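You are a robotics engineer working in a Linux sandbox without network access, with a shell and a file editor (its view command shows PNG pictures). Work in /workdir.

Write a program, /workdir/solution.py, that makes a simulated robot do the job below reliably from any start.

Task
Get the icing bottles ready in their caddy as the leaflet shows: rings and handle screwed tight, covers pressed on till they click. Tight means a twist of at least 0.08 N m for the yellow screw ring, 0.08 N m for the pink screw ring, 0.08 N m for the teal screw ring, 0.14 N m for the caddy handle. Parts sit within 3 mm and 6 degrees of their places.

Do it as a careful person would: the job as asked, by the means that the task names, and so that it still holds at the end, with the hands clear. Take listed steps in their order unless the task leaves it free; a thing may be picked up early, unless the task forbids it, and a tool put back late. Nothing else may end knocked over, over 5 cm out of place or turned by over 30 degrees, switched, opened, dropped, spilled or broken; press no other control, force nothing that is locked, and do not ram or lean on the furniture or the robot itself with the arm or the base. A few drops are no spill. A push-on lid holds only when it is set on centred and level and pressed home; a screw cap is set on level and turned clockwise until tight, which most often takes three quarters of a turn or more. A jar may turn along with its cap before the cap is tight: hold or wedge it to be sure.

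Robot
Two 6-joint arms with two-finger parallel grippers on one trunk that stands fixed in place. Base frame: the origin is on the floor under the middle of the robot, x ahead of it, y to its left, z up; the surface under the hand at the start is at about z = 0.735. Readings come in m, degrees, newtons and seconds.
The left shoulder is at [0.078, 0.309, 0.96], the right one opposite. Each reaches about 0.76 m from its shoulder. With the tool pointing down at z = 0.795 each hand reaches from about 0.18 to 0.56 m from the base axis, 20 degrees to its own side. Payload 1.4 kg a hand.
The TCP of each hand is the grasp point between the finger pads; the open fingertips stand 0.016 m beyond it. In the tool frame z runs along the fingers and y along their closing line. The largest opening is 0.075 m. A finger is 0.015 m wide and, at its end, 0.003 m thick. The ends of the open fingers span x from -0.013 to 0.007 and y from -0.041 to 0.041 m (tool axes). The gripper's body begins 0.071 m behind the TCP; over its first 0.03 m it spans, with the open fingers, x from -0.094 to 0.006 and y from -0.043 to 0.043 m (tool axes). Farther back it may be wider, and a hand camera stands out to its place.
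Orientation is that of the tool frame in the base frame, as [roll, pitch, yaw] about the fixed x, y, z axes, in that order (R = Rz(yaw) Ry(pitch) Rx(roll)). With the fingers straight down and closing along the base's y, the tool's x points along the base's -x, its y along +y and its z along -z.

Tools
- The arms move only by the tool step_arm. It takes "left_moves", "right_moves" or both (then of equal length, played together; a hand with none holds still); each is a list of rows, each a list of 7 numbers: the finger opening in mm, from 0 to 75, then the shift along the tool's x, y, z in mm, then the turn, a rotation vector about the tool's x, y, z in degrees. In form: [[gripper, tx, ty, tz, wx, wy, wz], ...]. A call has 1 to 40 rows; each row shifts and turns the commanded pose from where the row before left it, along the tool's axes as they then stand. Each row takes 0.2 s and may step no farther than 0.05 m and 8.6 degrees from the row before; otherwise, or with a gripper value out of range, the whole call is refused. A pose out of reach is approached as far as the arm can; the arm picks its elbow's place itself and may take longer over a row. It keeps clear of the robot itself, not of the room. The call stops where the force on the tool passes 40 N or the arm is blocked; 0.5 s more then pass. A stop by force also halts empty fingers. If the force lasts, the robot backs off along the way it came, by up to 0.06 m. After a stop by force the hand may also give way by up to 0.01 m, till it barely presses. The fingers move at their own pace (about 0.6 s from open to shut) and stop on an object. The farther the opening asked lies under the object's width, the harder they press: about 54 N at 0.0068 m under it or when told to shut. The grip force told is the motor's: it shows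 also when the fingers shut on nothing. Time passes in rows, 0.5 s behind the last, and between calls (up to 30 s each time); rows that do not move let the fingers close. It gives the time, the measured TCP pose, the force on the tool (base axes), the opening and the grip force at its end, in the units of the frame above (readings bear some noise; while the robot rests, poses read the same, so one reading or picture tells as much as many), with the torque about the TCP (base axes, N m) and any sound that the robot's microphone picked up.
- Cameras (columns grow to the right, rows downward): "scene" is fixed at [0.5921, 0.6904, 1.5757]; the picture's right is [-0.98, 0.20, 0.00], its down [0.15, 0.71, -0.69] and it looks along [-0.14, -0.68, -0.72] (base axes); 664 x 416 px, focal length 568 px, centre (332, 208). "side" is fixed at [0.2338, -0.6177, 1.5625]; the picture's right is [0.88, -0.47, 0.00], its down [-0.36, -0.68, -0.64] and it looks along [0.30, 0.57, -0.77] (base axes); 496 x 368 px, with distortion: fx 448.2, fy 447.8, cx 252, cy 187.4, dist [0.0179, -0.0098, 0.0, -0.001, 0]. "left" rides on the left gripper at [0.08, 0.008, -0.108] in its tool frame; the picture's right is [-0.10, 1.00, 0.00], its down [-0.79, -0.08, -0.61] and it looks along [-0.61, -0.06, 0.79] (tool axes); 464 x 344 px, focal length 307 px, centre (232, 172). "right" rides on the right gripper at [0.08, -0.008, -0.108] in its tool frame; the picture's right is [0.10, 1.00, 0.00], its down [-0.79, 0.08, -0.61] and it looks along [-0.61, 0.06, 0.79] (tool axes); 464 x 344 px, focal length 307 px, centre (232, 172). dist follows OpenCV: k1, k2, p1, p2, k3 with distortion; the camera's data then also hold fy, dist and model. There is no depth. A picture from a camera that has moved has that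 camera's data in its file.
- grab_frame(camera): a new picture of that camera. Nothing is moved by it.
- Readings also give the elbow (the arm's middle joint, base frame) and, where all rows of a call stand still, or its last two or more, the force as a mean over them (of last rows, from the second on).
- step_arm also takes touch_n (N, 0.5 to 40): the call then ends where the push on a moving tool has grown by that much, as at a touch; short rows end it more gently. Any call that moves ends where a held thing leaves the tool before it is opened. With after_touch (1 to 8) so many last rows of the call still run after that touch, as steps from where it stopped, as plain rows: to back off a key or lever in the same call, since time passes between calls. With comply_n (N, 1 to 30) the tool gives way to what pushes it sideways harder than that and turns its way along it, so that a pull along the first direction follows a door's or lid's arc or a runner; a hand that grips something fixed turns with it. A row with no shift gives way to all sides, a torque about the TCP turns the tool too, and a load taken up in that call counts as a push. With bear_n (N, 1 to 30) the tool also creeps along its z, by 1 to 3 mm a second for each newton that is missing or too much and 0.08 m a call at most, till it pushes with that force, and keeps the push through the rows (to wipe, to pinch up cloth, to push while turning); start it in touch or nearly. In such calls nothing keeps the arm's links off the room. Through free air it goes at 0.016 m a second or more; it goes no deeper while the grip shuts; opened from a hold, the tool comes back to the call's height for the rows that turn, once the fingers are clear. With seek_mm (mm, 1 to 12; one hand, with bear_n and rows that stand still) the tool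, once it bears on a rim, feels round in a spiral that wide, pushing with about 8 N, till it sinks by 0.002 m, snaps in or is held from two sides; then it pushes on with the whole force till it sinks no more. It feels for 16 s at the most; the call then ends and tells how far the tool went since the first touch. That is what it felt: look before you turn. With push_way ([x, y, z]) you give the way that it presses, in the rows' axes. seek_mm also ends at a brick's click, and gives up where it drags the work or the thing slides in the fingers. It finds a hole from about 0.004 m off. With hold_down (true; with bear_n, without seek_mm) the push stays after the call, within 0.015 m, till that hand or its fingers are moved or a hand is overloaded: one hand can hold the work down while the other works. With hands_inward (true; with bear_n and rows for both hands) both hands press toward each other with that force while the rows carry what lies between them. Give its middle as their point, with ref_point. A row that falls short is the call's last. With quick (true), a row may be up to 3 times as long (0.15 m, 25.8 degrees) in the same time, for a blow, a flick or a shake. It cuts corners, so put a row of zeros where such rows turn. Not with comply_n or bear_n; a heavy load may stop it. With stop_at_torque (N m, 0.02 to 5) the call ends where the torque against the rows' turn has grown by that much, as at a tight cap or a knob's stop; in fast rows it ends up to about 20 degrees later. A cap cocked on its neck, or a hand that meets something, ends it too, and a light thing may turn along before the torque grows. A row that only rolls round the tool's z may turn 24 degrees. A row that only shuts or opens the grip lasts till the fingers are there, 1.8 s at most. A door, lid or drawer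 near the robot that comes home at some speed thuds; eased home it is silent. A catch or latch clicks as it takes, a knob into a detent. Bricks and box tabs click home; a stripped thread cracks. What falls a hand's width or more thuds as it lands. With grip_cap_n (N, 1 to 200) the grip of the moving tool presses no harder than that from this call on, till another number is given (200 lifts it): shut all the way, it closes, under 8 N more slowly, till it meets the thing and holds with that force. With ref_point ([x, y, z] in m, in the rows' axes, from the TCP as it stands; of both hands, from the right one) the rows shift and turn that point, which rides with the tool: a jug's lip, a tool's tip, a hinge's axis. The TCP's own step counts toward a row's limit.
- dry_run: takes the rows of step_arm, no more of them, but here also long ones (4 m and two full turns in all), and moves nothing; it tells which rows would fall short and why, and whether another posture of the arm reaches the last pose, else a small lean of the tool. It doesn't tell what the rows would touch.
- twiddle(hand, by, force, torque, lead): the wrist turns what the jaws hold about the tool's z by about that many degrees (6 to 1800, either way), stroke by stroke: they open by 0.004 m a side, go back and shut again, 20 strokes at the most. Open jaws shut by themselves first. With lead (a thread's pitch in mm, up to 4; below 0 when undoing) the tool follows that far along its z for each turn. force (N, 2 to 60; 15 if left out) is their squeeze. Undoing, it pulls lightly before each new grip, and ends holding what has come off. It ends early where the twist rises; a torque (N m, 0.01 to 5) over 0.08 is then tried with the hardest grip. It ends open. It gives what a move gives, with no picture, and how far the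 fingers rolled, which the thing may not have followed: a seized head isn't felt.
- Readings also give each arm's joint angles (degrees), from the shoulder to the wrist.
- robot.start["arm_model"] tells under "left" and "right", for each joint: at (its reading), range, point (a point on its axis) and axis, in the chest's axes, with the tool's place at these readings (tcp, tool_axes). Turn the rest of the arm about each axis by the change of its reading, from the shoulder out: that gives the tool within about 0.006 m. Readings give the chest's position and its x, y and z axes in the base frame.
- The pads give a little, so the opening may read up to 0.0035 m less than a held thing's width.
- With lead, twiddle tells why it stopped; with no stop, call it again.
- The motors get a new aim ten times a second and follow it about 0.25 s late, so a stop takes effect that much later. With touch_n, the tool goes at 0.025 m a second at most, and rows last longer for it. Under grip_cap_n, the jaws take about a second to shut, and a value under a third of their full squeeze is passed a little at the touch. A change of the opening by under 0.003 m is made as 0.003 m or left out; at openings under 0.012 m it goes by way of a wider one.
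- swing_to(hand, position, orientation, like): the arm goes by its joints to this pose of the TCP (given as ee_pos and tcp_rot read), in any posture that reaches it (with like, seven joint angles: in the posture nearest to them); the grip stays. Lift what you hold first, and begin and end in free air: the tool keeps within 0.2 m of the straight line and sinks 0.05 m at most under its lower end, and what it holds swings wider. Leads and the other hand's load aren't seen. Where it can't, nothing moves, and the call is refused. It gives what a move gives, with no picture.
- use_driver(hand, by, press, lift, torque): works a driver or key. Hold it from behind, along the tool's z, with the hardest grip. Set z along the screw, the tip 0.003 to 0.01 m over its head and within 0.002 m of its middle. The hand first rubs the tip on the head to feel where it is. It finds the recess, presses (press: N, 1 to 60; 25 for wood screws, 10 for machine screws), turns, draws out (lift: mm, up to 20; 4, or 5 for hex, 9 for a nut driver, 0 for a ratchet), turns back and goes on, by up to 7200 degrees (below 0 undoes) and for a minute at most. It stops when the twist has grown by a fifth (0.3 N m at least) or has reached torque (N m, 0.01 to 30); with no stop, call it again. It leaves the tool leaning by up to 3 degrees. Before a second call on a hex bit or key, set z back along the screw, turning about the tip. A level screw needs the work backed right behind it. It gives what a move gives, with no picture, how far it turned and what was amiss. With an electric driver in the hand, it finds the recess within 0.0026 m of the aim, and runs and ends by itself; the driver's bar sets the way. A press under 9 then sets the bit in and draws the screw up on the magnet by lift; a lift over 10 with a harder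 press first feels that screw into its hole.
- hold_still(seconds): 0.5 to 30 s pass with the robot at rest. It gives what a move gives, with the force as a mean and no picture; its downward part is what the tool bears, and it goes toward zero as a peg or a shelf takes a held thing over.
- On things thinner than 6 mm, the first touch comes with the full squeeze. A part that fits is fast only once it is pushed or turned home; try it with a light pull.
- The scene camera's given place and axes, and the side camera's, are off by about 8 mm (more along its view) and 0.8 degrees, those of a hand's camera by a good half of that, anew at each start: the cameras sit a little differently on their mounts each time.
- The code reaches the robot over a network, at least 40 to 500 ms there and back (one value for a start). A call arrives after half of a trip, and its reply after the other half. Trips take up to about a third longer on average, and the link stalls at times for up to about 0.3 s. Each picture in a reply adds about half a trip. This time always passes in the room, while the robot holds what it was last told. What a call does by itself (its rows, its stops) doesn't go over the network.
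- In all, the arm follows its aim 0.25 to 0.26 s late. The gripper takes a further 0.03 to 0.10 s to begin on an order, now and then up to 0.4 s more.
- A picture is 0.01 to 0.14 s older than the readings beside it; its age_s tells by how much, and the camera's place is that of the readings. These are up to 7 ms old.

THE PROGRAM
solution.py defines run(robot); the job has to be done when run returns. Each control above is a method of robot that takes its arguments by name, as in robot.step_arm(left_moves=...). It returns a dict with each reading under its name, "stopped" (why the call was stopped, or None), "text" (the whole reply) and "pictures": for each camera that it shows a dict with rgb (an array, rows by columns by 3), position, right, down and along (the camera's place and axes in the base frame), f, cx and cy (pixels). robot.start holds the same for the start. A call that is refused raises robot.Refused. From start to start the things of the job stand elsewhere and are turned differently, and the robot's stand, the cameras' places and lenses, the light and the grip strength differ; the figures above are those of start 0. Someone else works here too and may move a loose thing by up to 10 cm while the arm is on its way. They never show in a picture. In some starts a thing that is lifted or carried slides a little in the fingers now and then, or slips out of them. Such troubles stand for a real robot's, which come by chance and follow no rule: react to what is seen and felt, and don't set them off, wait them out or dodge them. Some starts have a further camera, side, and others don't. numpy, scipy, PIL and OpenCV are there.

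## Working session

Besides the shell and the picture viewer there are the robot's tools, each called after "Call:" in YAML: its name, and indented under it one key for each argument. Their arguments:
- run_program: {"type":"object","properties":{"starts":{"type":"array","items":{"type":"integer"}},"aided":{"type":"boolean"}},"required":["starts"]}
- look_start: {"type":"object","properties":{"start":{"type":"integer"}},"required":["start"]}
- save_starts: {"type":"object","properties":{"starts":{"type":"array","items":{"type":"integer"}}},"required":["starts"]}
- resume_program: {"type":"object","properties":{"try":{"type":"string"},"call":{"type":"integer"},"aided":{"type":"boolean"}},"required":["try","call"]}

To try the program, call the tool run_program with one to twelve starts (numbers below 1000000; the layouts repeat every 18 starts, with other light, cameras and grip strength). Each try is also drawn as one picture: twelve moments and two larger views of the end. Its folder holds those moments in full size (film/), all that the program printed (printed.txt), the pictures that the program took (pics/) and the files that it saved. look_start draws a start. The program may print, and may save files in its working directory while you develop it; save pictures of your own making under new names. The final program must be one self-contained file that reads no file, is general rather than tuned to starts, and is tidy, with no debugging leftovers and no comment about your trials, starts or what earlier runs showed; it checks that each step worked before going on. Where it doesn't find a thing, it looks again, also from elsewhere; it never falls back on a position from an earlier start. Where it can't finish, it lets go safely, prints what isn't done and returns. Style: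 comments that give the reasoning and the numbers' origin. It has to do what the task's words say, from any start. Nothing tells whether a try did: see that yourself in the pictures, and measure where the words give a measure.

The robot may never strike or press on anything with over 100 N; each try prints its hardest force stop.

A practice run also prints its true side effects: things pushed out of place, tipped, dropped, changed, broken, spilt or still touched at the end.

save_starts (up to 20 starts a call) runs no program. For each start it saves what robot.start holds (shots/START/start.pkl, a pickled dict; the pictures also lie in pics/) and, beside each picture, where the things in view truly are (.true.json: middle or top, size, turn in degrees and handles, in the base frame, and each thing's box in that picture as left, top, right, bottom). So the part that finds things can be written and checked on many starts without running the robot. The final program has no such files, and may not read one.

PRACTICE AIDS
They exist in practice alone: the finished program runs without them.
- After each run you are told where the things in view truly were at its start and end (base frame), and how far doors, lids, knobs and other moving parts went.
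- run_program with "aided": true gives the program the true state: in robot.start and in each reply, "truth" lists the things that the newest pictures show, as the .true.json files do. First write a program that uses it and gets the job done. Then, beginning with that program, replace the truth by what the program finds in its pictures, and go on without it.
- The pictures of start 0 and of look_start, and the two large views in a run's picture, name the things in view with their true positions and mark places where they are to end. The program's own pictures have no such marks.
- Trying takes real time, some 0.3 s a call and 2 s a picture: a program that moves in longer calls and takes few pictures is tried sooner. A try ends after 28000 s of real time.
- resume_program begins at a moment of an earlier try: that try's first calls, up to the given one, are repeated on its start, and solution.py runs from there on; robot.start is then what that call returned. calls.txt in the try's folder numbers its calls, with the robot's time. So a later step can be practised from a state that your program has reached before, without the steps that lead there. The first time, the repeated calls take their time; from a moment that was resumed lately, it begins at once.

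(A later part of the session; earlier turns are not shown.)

```bash
cd /workdir && for s in 718 719 724; do echo == $s; ls runs/027_start$s; ls runs/027_start$s/pics | wc -l; cat runs/027_start$s/printed.txt; done; tail -130 runs/027_start724/calls.txt | cut -c1-200
```

```text
== 718
calls.txt
film
film.png
pics
printed.txt
solution.py
488
Not done: cover, cover, handle, brush; the cover did not click.
== 719
calls.txt
film
film.png
pics
printed.txt
solution.py
612
Not done: brush; the left arm was stopped on its way: None.
While taking the left hand away: no way was found to move the brush.
While taking the left hand away: no way was found to move the brush.
While taking the left hand away: no way was found to move the brush.
== 724
calls.txt
film
film.png
pics
printed.txt
solution.py
216
Not done: pink bottle, yellow bottle, teal bottle, nozzle, nozzle, nozzle, pink ring, yellow ring, teal ring, cover, cover, cover, handle, brush; no way was found to move the pink bottle.
163 286.0 s step_arm
164 290.6 s step_arm
165 292.6 s step_arm
166 296.2 s step_arm
167 297.3 s hold_still
168 297.4 s grab_frame
169 300.1 s step_arm
170 304.0 s step_arm
171 306.0 s step_arm
172 306.0 s grab_frame
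173 306.1 s grab_frame
174 310.6 s step_arm
175 310.7 s grab_frame
176 314.3 s step_arm
177 315.4 s hold_still
178 315.4 s grab_frame
179 315.5 s grab_frame
180 319.1 s step_arm
181 319.2 s grab_frame
182 322.8 s step_arm
183 322.9 s grab_frame
184 322.9 s grab_frame
185 326.1 s step_arm
186 326.2 s grab_frame
187 329.8 s step_arm
188 330.9 s hold_still
189 330.9 s grab_frame
190 331.0 s grab_frame
191 334.3 s step_arm
192 338.6 s step_arm
193 340.6 s step_arm
194 343.0 s step_arm
195 343.0 s grab_frame
196 345.1 s step_arm
197 348.6 s step_arm
198 348.7 s grab_frame
199 348.8 s grab_frame
200 352.3 s step_arm
201 356.0 s step_arm
202 356.1 s grab_frame
203 358.6 s step_arm
204 363.0 s step_arm
205 365.6 s step_arm
206 366.6 s hold_still
207 366.7 s grab_frame
208 366.8 s grab_frame
209 371.3 s step_arm
210 371.4 s grab_frame
211 376.0 s step_arm
212 376.1 s grab_frame
213 376.1 s grab_frame
214 379.4 s step_arm
215 383.9 s step_arm
216 384.7 s swing_to
217 386.5 s step_arm
218 388.2 s swing_to
219 390.5 s step_arm
220 390.6 s grab_frame
221 393.1 s step_arm
222 397.0 s step_arm
223 399.7 s step_arm
224 400.8 s hold_still
225 400.8 s grab_frame
226 400.9 s grab_frame
227 402.1 s step_arm
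228 404.5 s step_arm
229 408.4 s step_arm
230 409.5 s hold_still
231 409.6 s grab_frame
232 412.8 s step_arm
233 413.8 s hold_still
234 415.4 s step_arm
235 415.5 s grab_frame
236 420.7 s step_arm
237 423.9 s step_arm
238 424.9 s hold_still
239 425.0 s grab_frame
240 428.2 s step_arm
241 429.3 s hold_still
242 429.3 s grab_frame
243 434.4 s step_arm
244 439.0 s step_arm
245 440.0 s hold_still
246 440.1 s grab_frame
247 444.5 s step_arm
248 445.6 s hold_still
249 445.6 s grab_frame
250 450.2 s step_arm
251 453.6 s step_arm
252 454.7 s hold_still
253 454.7 s grab_frame
254 458.9 s step_arm
255 460.0 s hold_still
256 460.1 s grab_frame
257 464.4 s step_arm
258 465.4 s hold_still
259 465.5 s grab_frame
260 469.7 s step_arm
261 469.7 s grab_frame
262 475.8 s step_arm
263 475.8 s grab_frame
264 479.0 s step_arm
265 480.1 s hold_still
266 480.2 s grab_frame
267 482.8 s step_arm
268 482.9 s grab_frame
269 485.7 s step_arm
270 486.7 s hold_still
271 486.8 s grab_frame
272 490.4 s step_arm
273 491.5 s hold_still
274 491.5 s grab_frame
275 494.9 s step_arm
276 496.0 s hold_still
277 496.1 s grab_frame
278 500.5 s step_arm
279 500.5 s grab_frame
280 503.9 s step_arm
281 504.0 s grab_frame
282 506.8 s step_arm
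283 506.9 s grab_frame
284 510.9 s step_arm
285 512.0 s hold_still
286 512.0 s grab_frame
287 515.8 s step_arm
288 515.9 s grab_frame
289 518.5 s step_arm
290 518.6 s grab_frame
291 553.1 s step_arm
292 557.9 s step_arm
```

View /workdir/runs/027_start724/film.png

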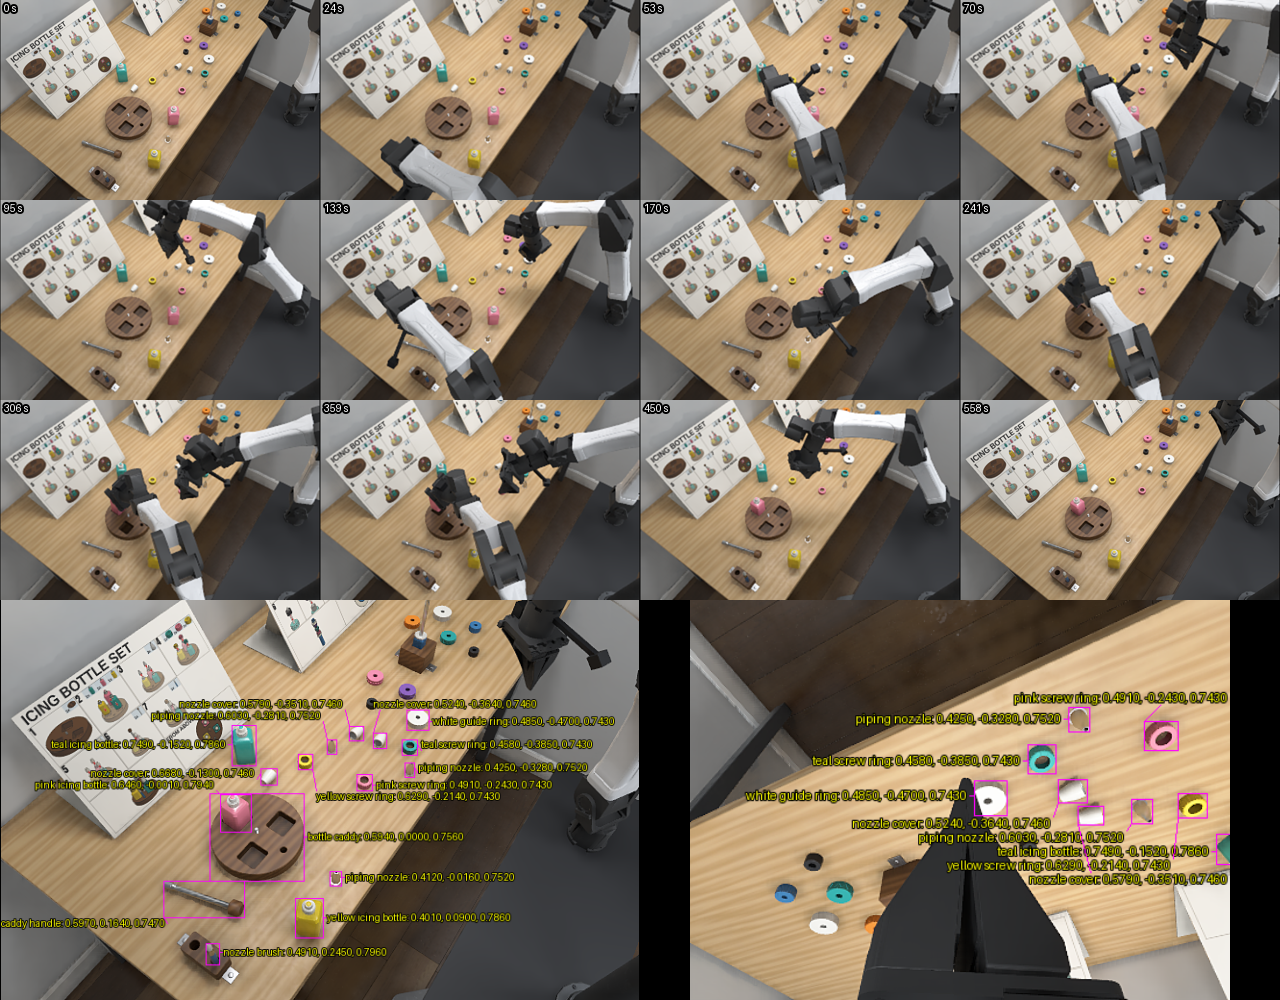

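```bash
cd /workdir && sed -n 95,163p runs/027_start724/calls.txt | tr '\n' ';' | cut -c1-2500; echo; ls runs/027_start724/pics | grep png | tr '\n' ' '; cat mont.py; cat src/spy.py; cat src/go.py mk.sh; cat replay.py | head -60
```

```text
95 140.8 s step_arm;96 140.8 s grab_frame;97 143.9 s step_arm;98 145.0 s hold_still;99 145.1 s grab_frame;100 146.9 s step_arm;101 150.4 s step_arm;102 152.2 s step_arm;103 152.3 s grab_frame;104 157.3 s step_arm;105 159.8 s step_arm;106 159.9 s grab_frame;107 162.5 s step_arm;108 163.6 s hold_still;109 163.6 s grab_frame;110 166.1 s step_arm;111 167.1 s hold_still;112 167.2 s grab_frame;113 170.2 s step_arm;114 171.2 s hold_still;115 171.3 s grab_frame;116 173.9 s step_arm;117 174.0 s grab_frame;118 177.4 s step_arm;119 178.5 s hold_still;120 179.5 s hold_still;121 179.6 s grab_frame;122 214.2 s step_arm;123 219.5 s step_arm;124 221.4 s step_arm;125 221.5 s grab_frame;126 223.3 s step_arm;127 223.4 s grab_frame;128 225.6 s step_arm;129 225.7 s grab_frame;130 228.3 s step_arm;131 230.3 s step_arm;132 232.4 s step_arm;133 234.8 s step_arm;134 234.9 s grab_frame;135 237.4 s step_arm;136 241.3 s step_arm;137 243.3 s step_arm;138 244.4 s hold_still;139 245.5 s step_arm;140 251.8 s step_arm;141 252.8 s hold_still;142 252.9 s grab_frame;143 256.3 s step_arm;144 256.4 s grab_frame;145 256.5 s grab_frame;146 260.0 s step_arm;147 260.1 s grab_frame;148 263.5 s step_arm;149 264.6 s hold_still;150 264.6 s grab_frame;151 264.8 s grab_frame;152 268.3 s step_arm;153 268.4 s grab_frame;154 271.8 s step_arm;155 271.9 s grab_frame;156 272.0 s grab_frame;157 276.1 s step_arm;158 276.1 s grab_frame;159 279.6 s step_arm;160 280.6 s hold_still;161 280.7 s grab_frame;162 280.8 s grab_frame;163 286.0 s step_arm;

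000_left.png 000_right.png 000_scene.png 000_side.png 004_left.png 007_left.png 012_left.png 014_left.png 019_left.png 021_left.png 025_left.png 027_left.png 032_left.png 034_left.png 037_left.png 040_left.png 043_left.png 045_left.png 050_left.png 058_right.png 060_right.png 064_right.png 066_right.png 070_right.png 072_right.png 076_right.png 078_right.png 087_right.png 090_right.png 093_right.png 097_right.png 099_right.png 102_left.png 104_left.png 107_left.png 111_left.png 113_left.png 116_left.png 119_left.png 124_right.png 128_right.png 131_right.png 134_right.png 138_right.png 140_right.png 145_right.png 150_left.png 152_left.png 155_left.png 160_left.png 169_right.png 172_right.png 173_left.png 175_right.png 178_right.png 179_left.png 181_right.png 184_right.png 185_left.png 187_right.png 190_right.png 191_left.png 198_right.png 203_right.png 204_left.png 206_right.png 209_right.png 210_left.png 212_right.png 215_right.png 216_left.png 218_right.png 221_right.png 222_left.png 228_right.png 231_right.png 232_left.png 235_right.png 241_right.png 242_left.png 244_right.png 246_right.png 247_left.png 255_right.png 261_right.png 262_left.png 267_left.png 271_right.png 276_right.png 279_right.png 283_left.png 286_right.png 291_right.png 294_right.png 297_left.png 299_left.png 302_left.png 305_left.png 307_left.png 310_right.png 313_right.png 316_right.png 318_right.png 321_right.png 323_right.png 326_right.png 328_right.png 330_right.png import sys, numpy as np
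from PIL import Image, ImageDraw
def mont(files, cols, out, scale=1, labels=None):
    ims=[Image.open(f).convert('RGB') if isinstance(f,str) else Image.fromarray(f) for f in files]
    ims=[im.resize((int(im.width*scale),int(im.height*scale)),Image.LANCZOS) for im in ims]
    w=max(i.width for i in ims); h=max(i.height for i in ims)
    rows=(len(ims)+cols-1)//cols
    M=Image.new('RGB',(w*cols,h*rows))
    for k,im in enumerate(ims):
        d=ImageDraw.Draw(im)
        lab=labels[k] if labels else (files[k][-30:] if isinstance(files[k],str) else str(k))
        d.text((3,3),lab,fill=(255,0,0))
        M.paste(im,((k%cols)*w,(k//cols)*h))
    M.save(out)
if __name__=='__main__':
    mont(sys.argv[4:],int(sys.argv[2]),sys.argv[1],float(sys.argv[3]))
import pickle as _pk, traceback as _tb, time as _time, os as _os, sys as _sys, types as _ty
class Spy:
    """development only: logs every call"""
    def __init__(s,robot):
        s._r=robot; s.start=robot.start; s.Refused=robot.Refused; s._f=open('log.pkl','wb'); s.n=0; s.seen={}; s.last=robot.start; s.truth=robot.start.get('truth'); s._put('start',{},robot.start)
    def _put(s,name,k,r):
        r=dict(r); r['cpu']=_time.process_time(); r['n']=s.n
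        if 'time_s' in r: s.last=r
        if r.get('truth') and name=='grab_frame': s.truth=r['truth']
        for t in r.get('truth') or []:
            if s.n<140: s.seen[t['name'],tuple(t['centre'])]=t
        if 'pictures' in r: r['pictures']={c:{a:b for a,b in d.items() if a!='rgb'} for c,d in r['pictures'].items()}
        _pk.dump((name,k,r),s._f); s._f.flush()
    def note(s,tag,data=None): _pk.dump(('note',tag,data),s._f)
    def __getattr__(s,name):
        f=getattr(s._r,name)
        def call(**k):
            try: r=f(**k)
            except s.Refused as e:
                _pk.dump(('refused',name,(k,str(e))),s._f); raise
            s.n+=1; s._put(name,k,r); return r
        return call
class _P(_pk.Pickler):
    def persistent_id(s,o):
        if isinstance(o,type) and globals().get(o.__name__) is o: return o.__name__
        if type(o).__name__ in('Spy','Fake','Replay'): return 'robot'
    def reducer_override(s,o):
        if type(o).__name__=='Picture': return (_blank,(type(o),),dict(o.__dict__,maps={}))
        if globals().get(type(o).__name__) is type(o): return (_blank,(type(o),),o.__dict__)
        return NotImplemented
import copyreg as _cr
def _blank(c): return object.__new__(c)
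class _P(_P):
    def persistent_id(s,o): return '_blank' if o is _blank else super().persistent_id(o)
def dump(o,f): _P(open(f,'wb')).dump(o)
def undump(f,robot=None):
    class U(_pk.Unpickler):
        def persistent_load(s,p): return robot if p=='robot' else globals()[p]
    return U(open(f,'rb')).load()
_log=[None]
def say(*a):
    if _log[0] is None: _log[0]=open('say.txt','w')
    print(*a,file=_log[0],flush=True)
U6=np.repeat([MM,DEG],3); np.set_printoptions(precision=1,suppress=True,linewidth=200,floatmode='fixed')
_NAMES={'bottle caddy':'caddy','piping nozzle':'nozzle','nozzle cover':'cover','caddy handle':'handle','nozzle brush':'brush'}
def tname(t): return _NAMES.get(t['name'],t['name'].replace(' icing','').replace(' screw',''))
def true_of(robot,part,fresh=False):
    T=[t for t in (robot.last.get('truth') if fresh else robot.truth) or [] if tname(t)==part.name]
    return min(T,key=lambda t:norm(part.middle-t['centre'])) if T else None
def tstr(robot,part,fresh=False):
    t=true_of(robot,part,fresh)
    return '-' if t is None else '%s y%d t%d foot %.0f'%((part.middle-t['centre'])/MM,t['yaw'],t['tilt'],(t['foot_top_z'][0]-TABLE_Z)/MM)
_nfit=[0]
def say_fit(room,pairs,support):
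    robot=room.arms[0].robot; pics=list(dict.fromkeys(p for p,_ in pairs)); parts=list(dict.fromkeys(b for _,b in pairs))
    say('   fit@%d'%robot.n,' '.join('%s %s'%(b.kind[:3],'/'.join('%.2f(%d)'%(s.mean() if len(s) else 0,len(s)) for (p,c),s in zip(pairs,support) if c is b)) for b in parts if hasattr(b,'kind')),'fix',*[p.frame.parent.local[:3,3]/MM for p in pics],'| err',tstr(robot,parts[0]))
    _os.makedirs('fits',exist_ok=True)
    for k,pic in enumerate(pics):
        im=cv2.resize(pic.rgb,None,fx=2,fy=2,interpolation=cv2.INTER_CUBIC)
        for b in parts:
            P=outline(pic,b,room.bodies,3)[0]
            for p in pic.project(apply(b.T,P))[0]: cv2.circle(im,(int((p[0]*2+.5)*16),int((p[1]*2+.5)*16)),12,(255,0,0),-1,cv2.LINE_AA,4)
        cv2.imwrite('fits/%04d_%d.jpg'%(robot.n,k),im[::-1,::-1,::-1])

Arm.force=property(lambda s:np.array(s.reply[s.hand+"_contact_force"]))
def say_step(room,seats):
    robot=room.arms[0].robot; i=14-len(seats); room.seats=seats
    if i==0: say('survey errors',*[tstr_all(robot,p) for p in room.parts])
    dump(room,'ck%02d_%d.pkl'%(i,robot.n)); say('== step',i,seats[0].part.name,'t %.0f'%robot.last['time_s'],'call',robot.n)
def tstr_all(robot,part):
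    T=[t for t in robot.seen.values() if tname(t)==part.name]
    return '%.0f'%(min(norm((part.middle-t['centre'])[:2]) for t in T)/MM) if T else '-'
_run=run
def run(robot):
    try: _run(Spy(robot))
    except Exception as e: say(_tb.format_exc()); print(repr(e))
#!/bin/sh
# mk.sh [dev files...]: builds solution.py
cd /workdir; cat src/[a-z]_*.py > solution.py; for f in "$@"; do cat src/$f.py >> solution.py; done; python3 -m py_compile solution.py && wc -l solution.py
from fake import *
class Replay:
    """answers with a run's logged replies; strict=False lets the arguments differ"""
    class Refused(Exception): pass
    class End(BaseException): pass
    def __init__(s,run,skip=0):
        s.run=run; s.L=[x for x in load(run) if x[0]!='note']; s.start=s.last=with_rgb(run,s.L[0][2]); s.i=skip; s.truth=s.start.get('truth'); s.off=None
    @property
    def n(s): return s.i
    def note(s,*a): pass
    def __getattr__(s,name):
        if name.startswith('_'): raise AttributeError(name)
        def call(**k):
            s.i+=1
            if s.i>=len(s.L): raise s.End('log ends')
            n,a,r=s.L[s.i]
            if n=='refused': raise s.Refused(r[1])
            if n!=name or set(a)!=set(k): raise s.End(f'call {s.i}: {name} {list(k)} but logged {n} {list(a)}')
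            if 'time_s' in r: s.last=r
            if name=='grab_frame' and r.get('truth'): s.truth=r['truth']
            return with_rgb(s.run,r)
        return call
```

```bash
cd /workdir && P=runs/027_start724/pics; python3 mont.py tmp/m.png 4 0.85 $P/228_right.png $P/231_right.png $P/232_left.png $P/235_right.png $P/241_right.png $P/242_left.png $P/244_right.png $P/246_right.png $P/247_left.png $P/255_right.png $P/261_right.png $P/262_left.png $P/267_left.png $P/271_right.png $P/276_right.png $P/279_right.png; cat $P/261_right.json
```

```text
{"position": [0.5397, -0.359, 0.9104], "right": [-0.9604, 0.2517, -0.1197], "down": [-0.08, 0.1622, 0.9835], "along": [0.2669, 0.9541, -0.1356], "f": 306.9, "cx": 232.0, "cy": 172.0, "age_s": 0.079}
```

View /workdir/tmp/m.png

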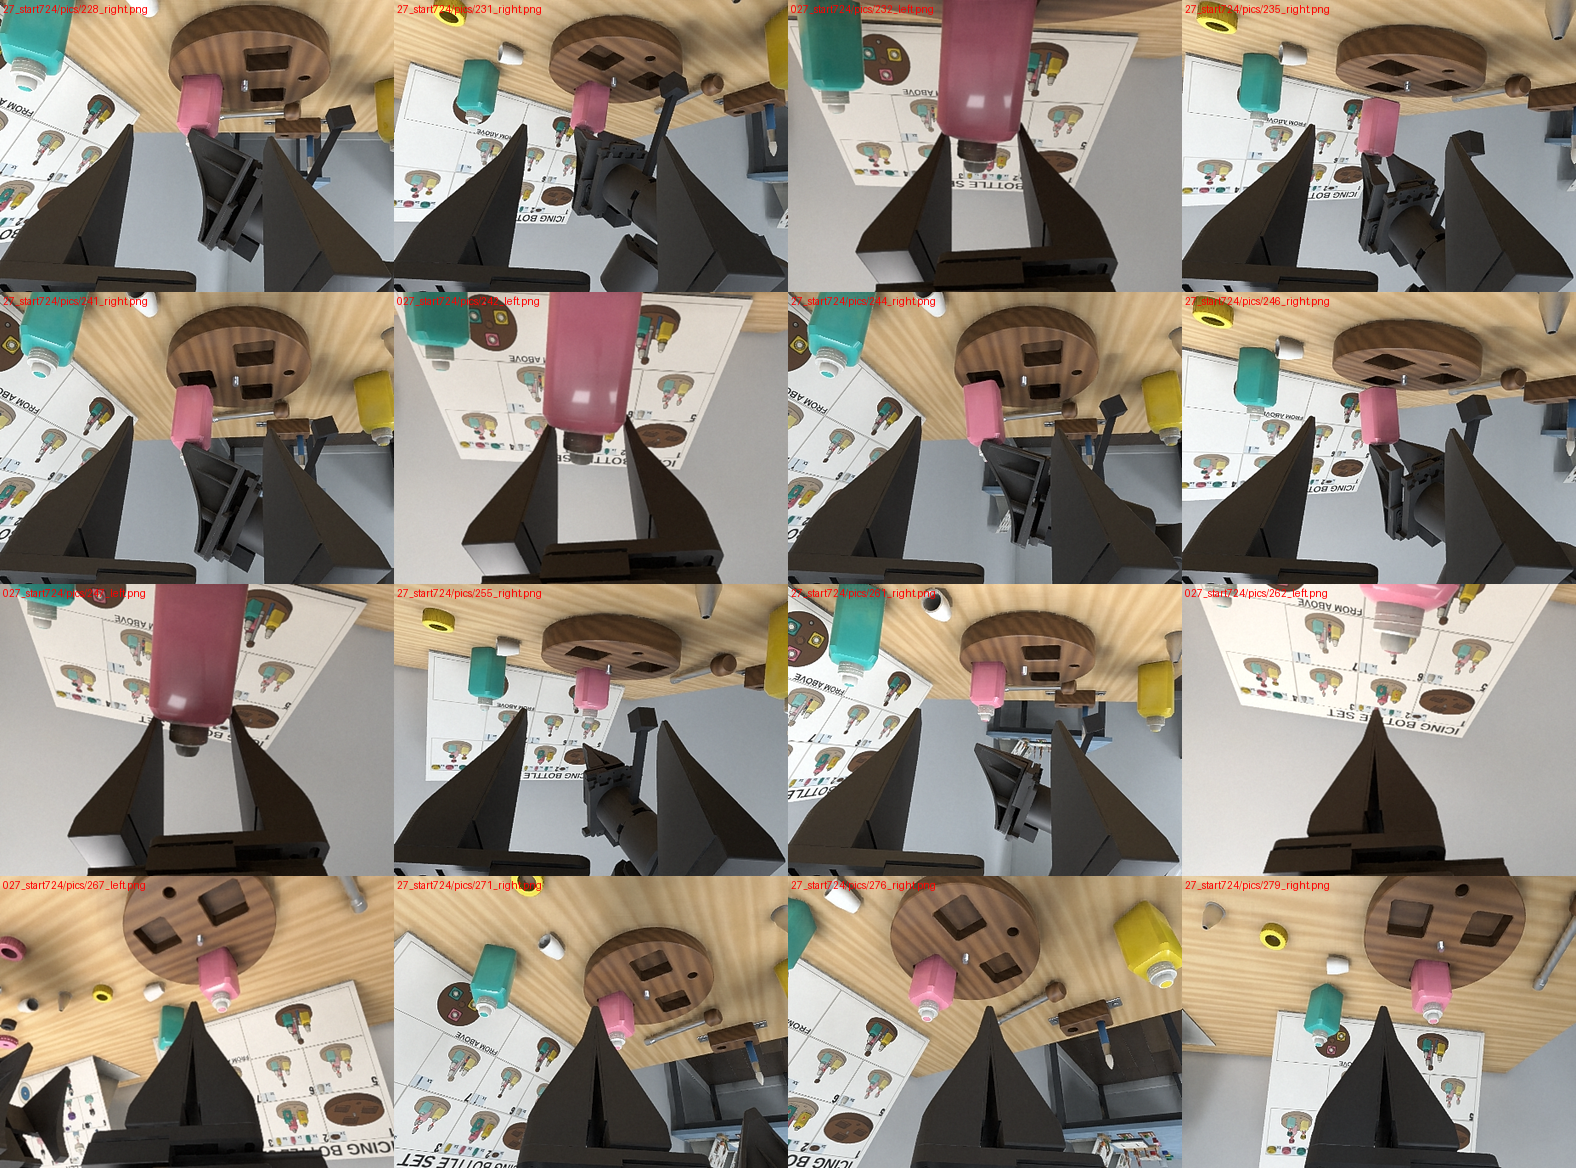

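```bash
cd /workdir && P=runs/027_start724/pics; python3 mont.py tmp/m.png 5 0.68 $P/150_left.png $P/152_left.png $P/155_left.png $P/160_left.png $P/169_right.png $P/172_right.png $P/173_left.png $P/175_right.png $P/179_left.png $P/184_right.png $P/185_left.png $P/187_right.png $P/190_right.png $P/191_left.png $P/198_right.png $P/203_right.png $P/204_left.png $P/206_right.png $P/210_left.png $P/215_right.png $P/216_left.png $P/218_right.png $P/221_right.png $P/222_left.png $P/228_right.png
```

```text
(no output)
```

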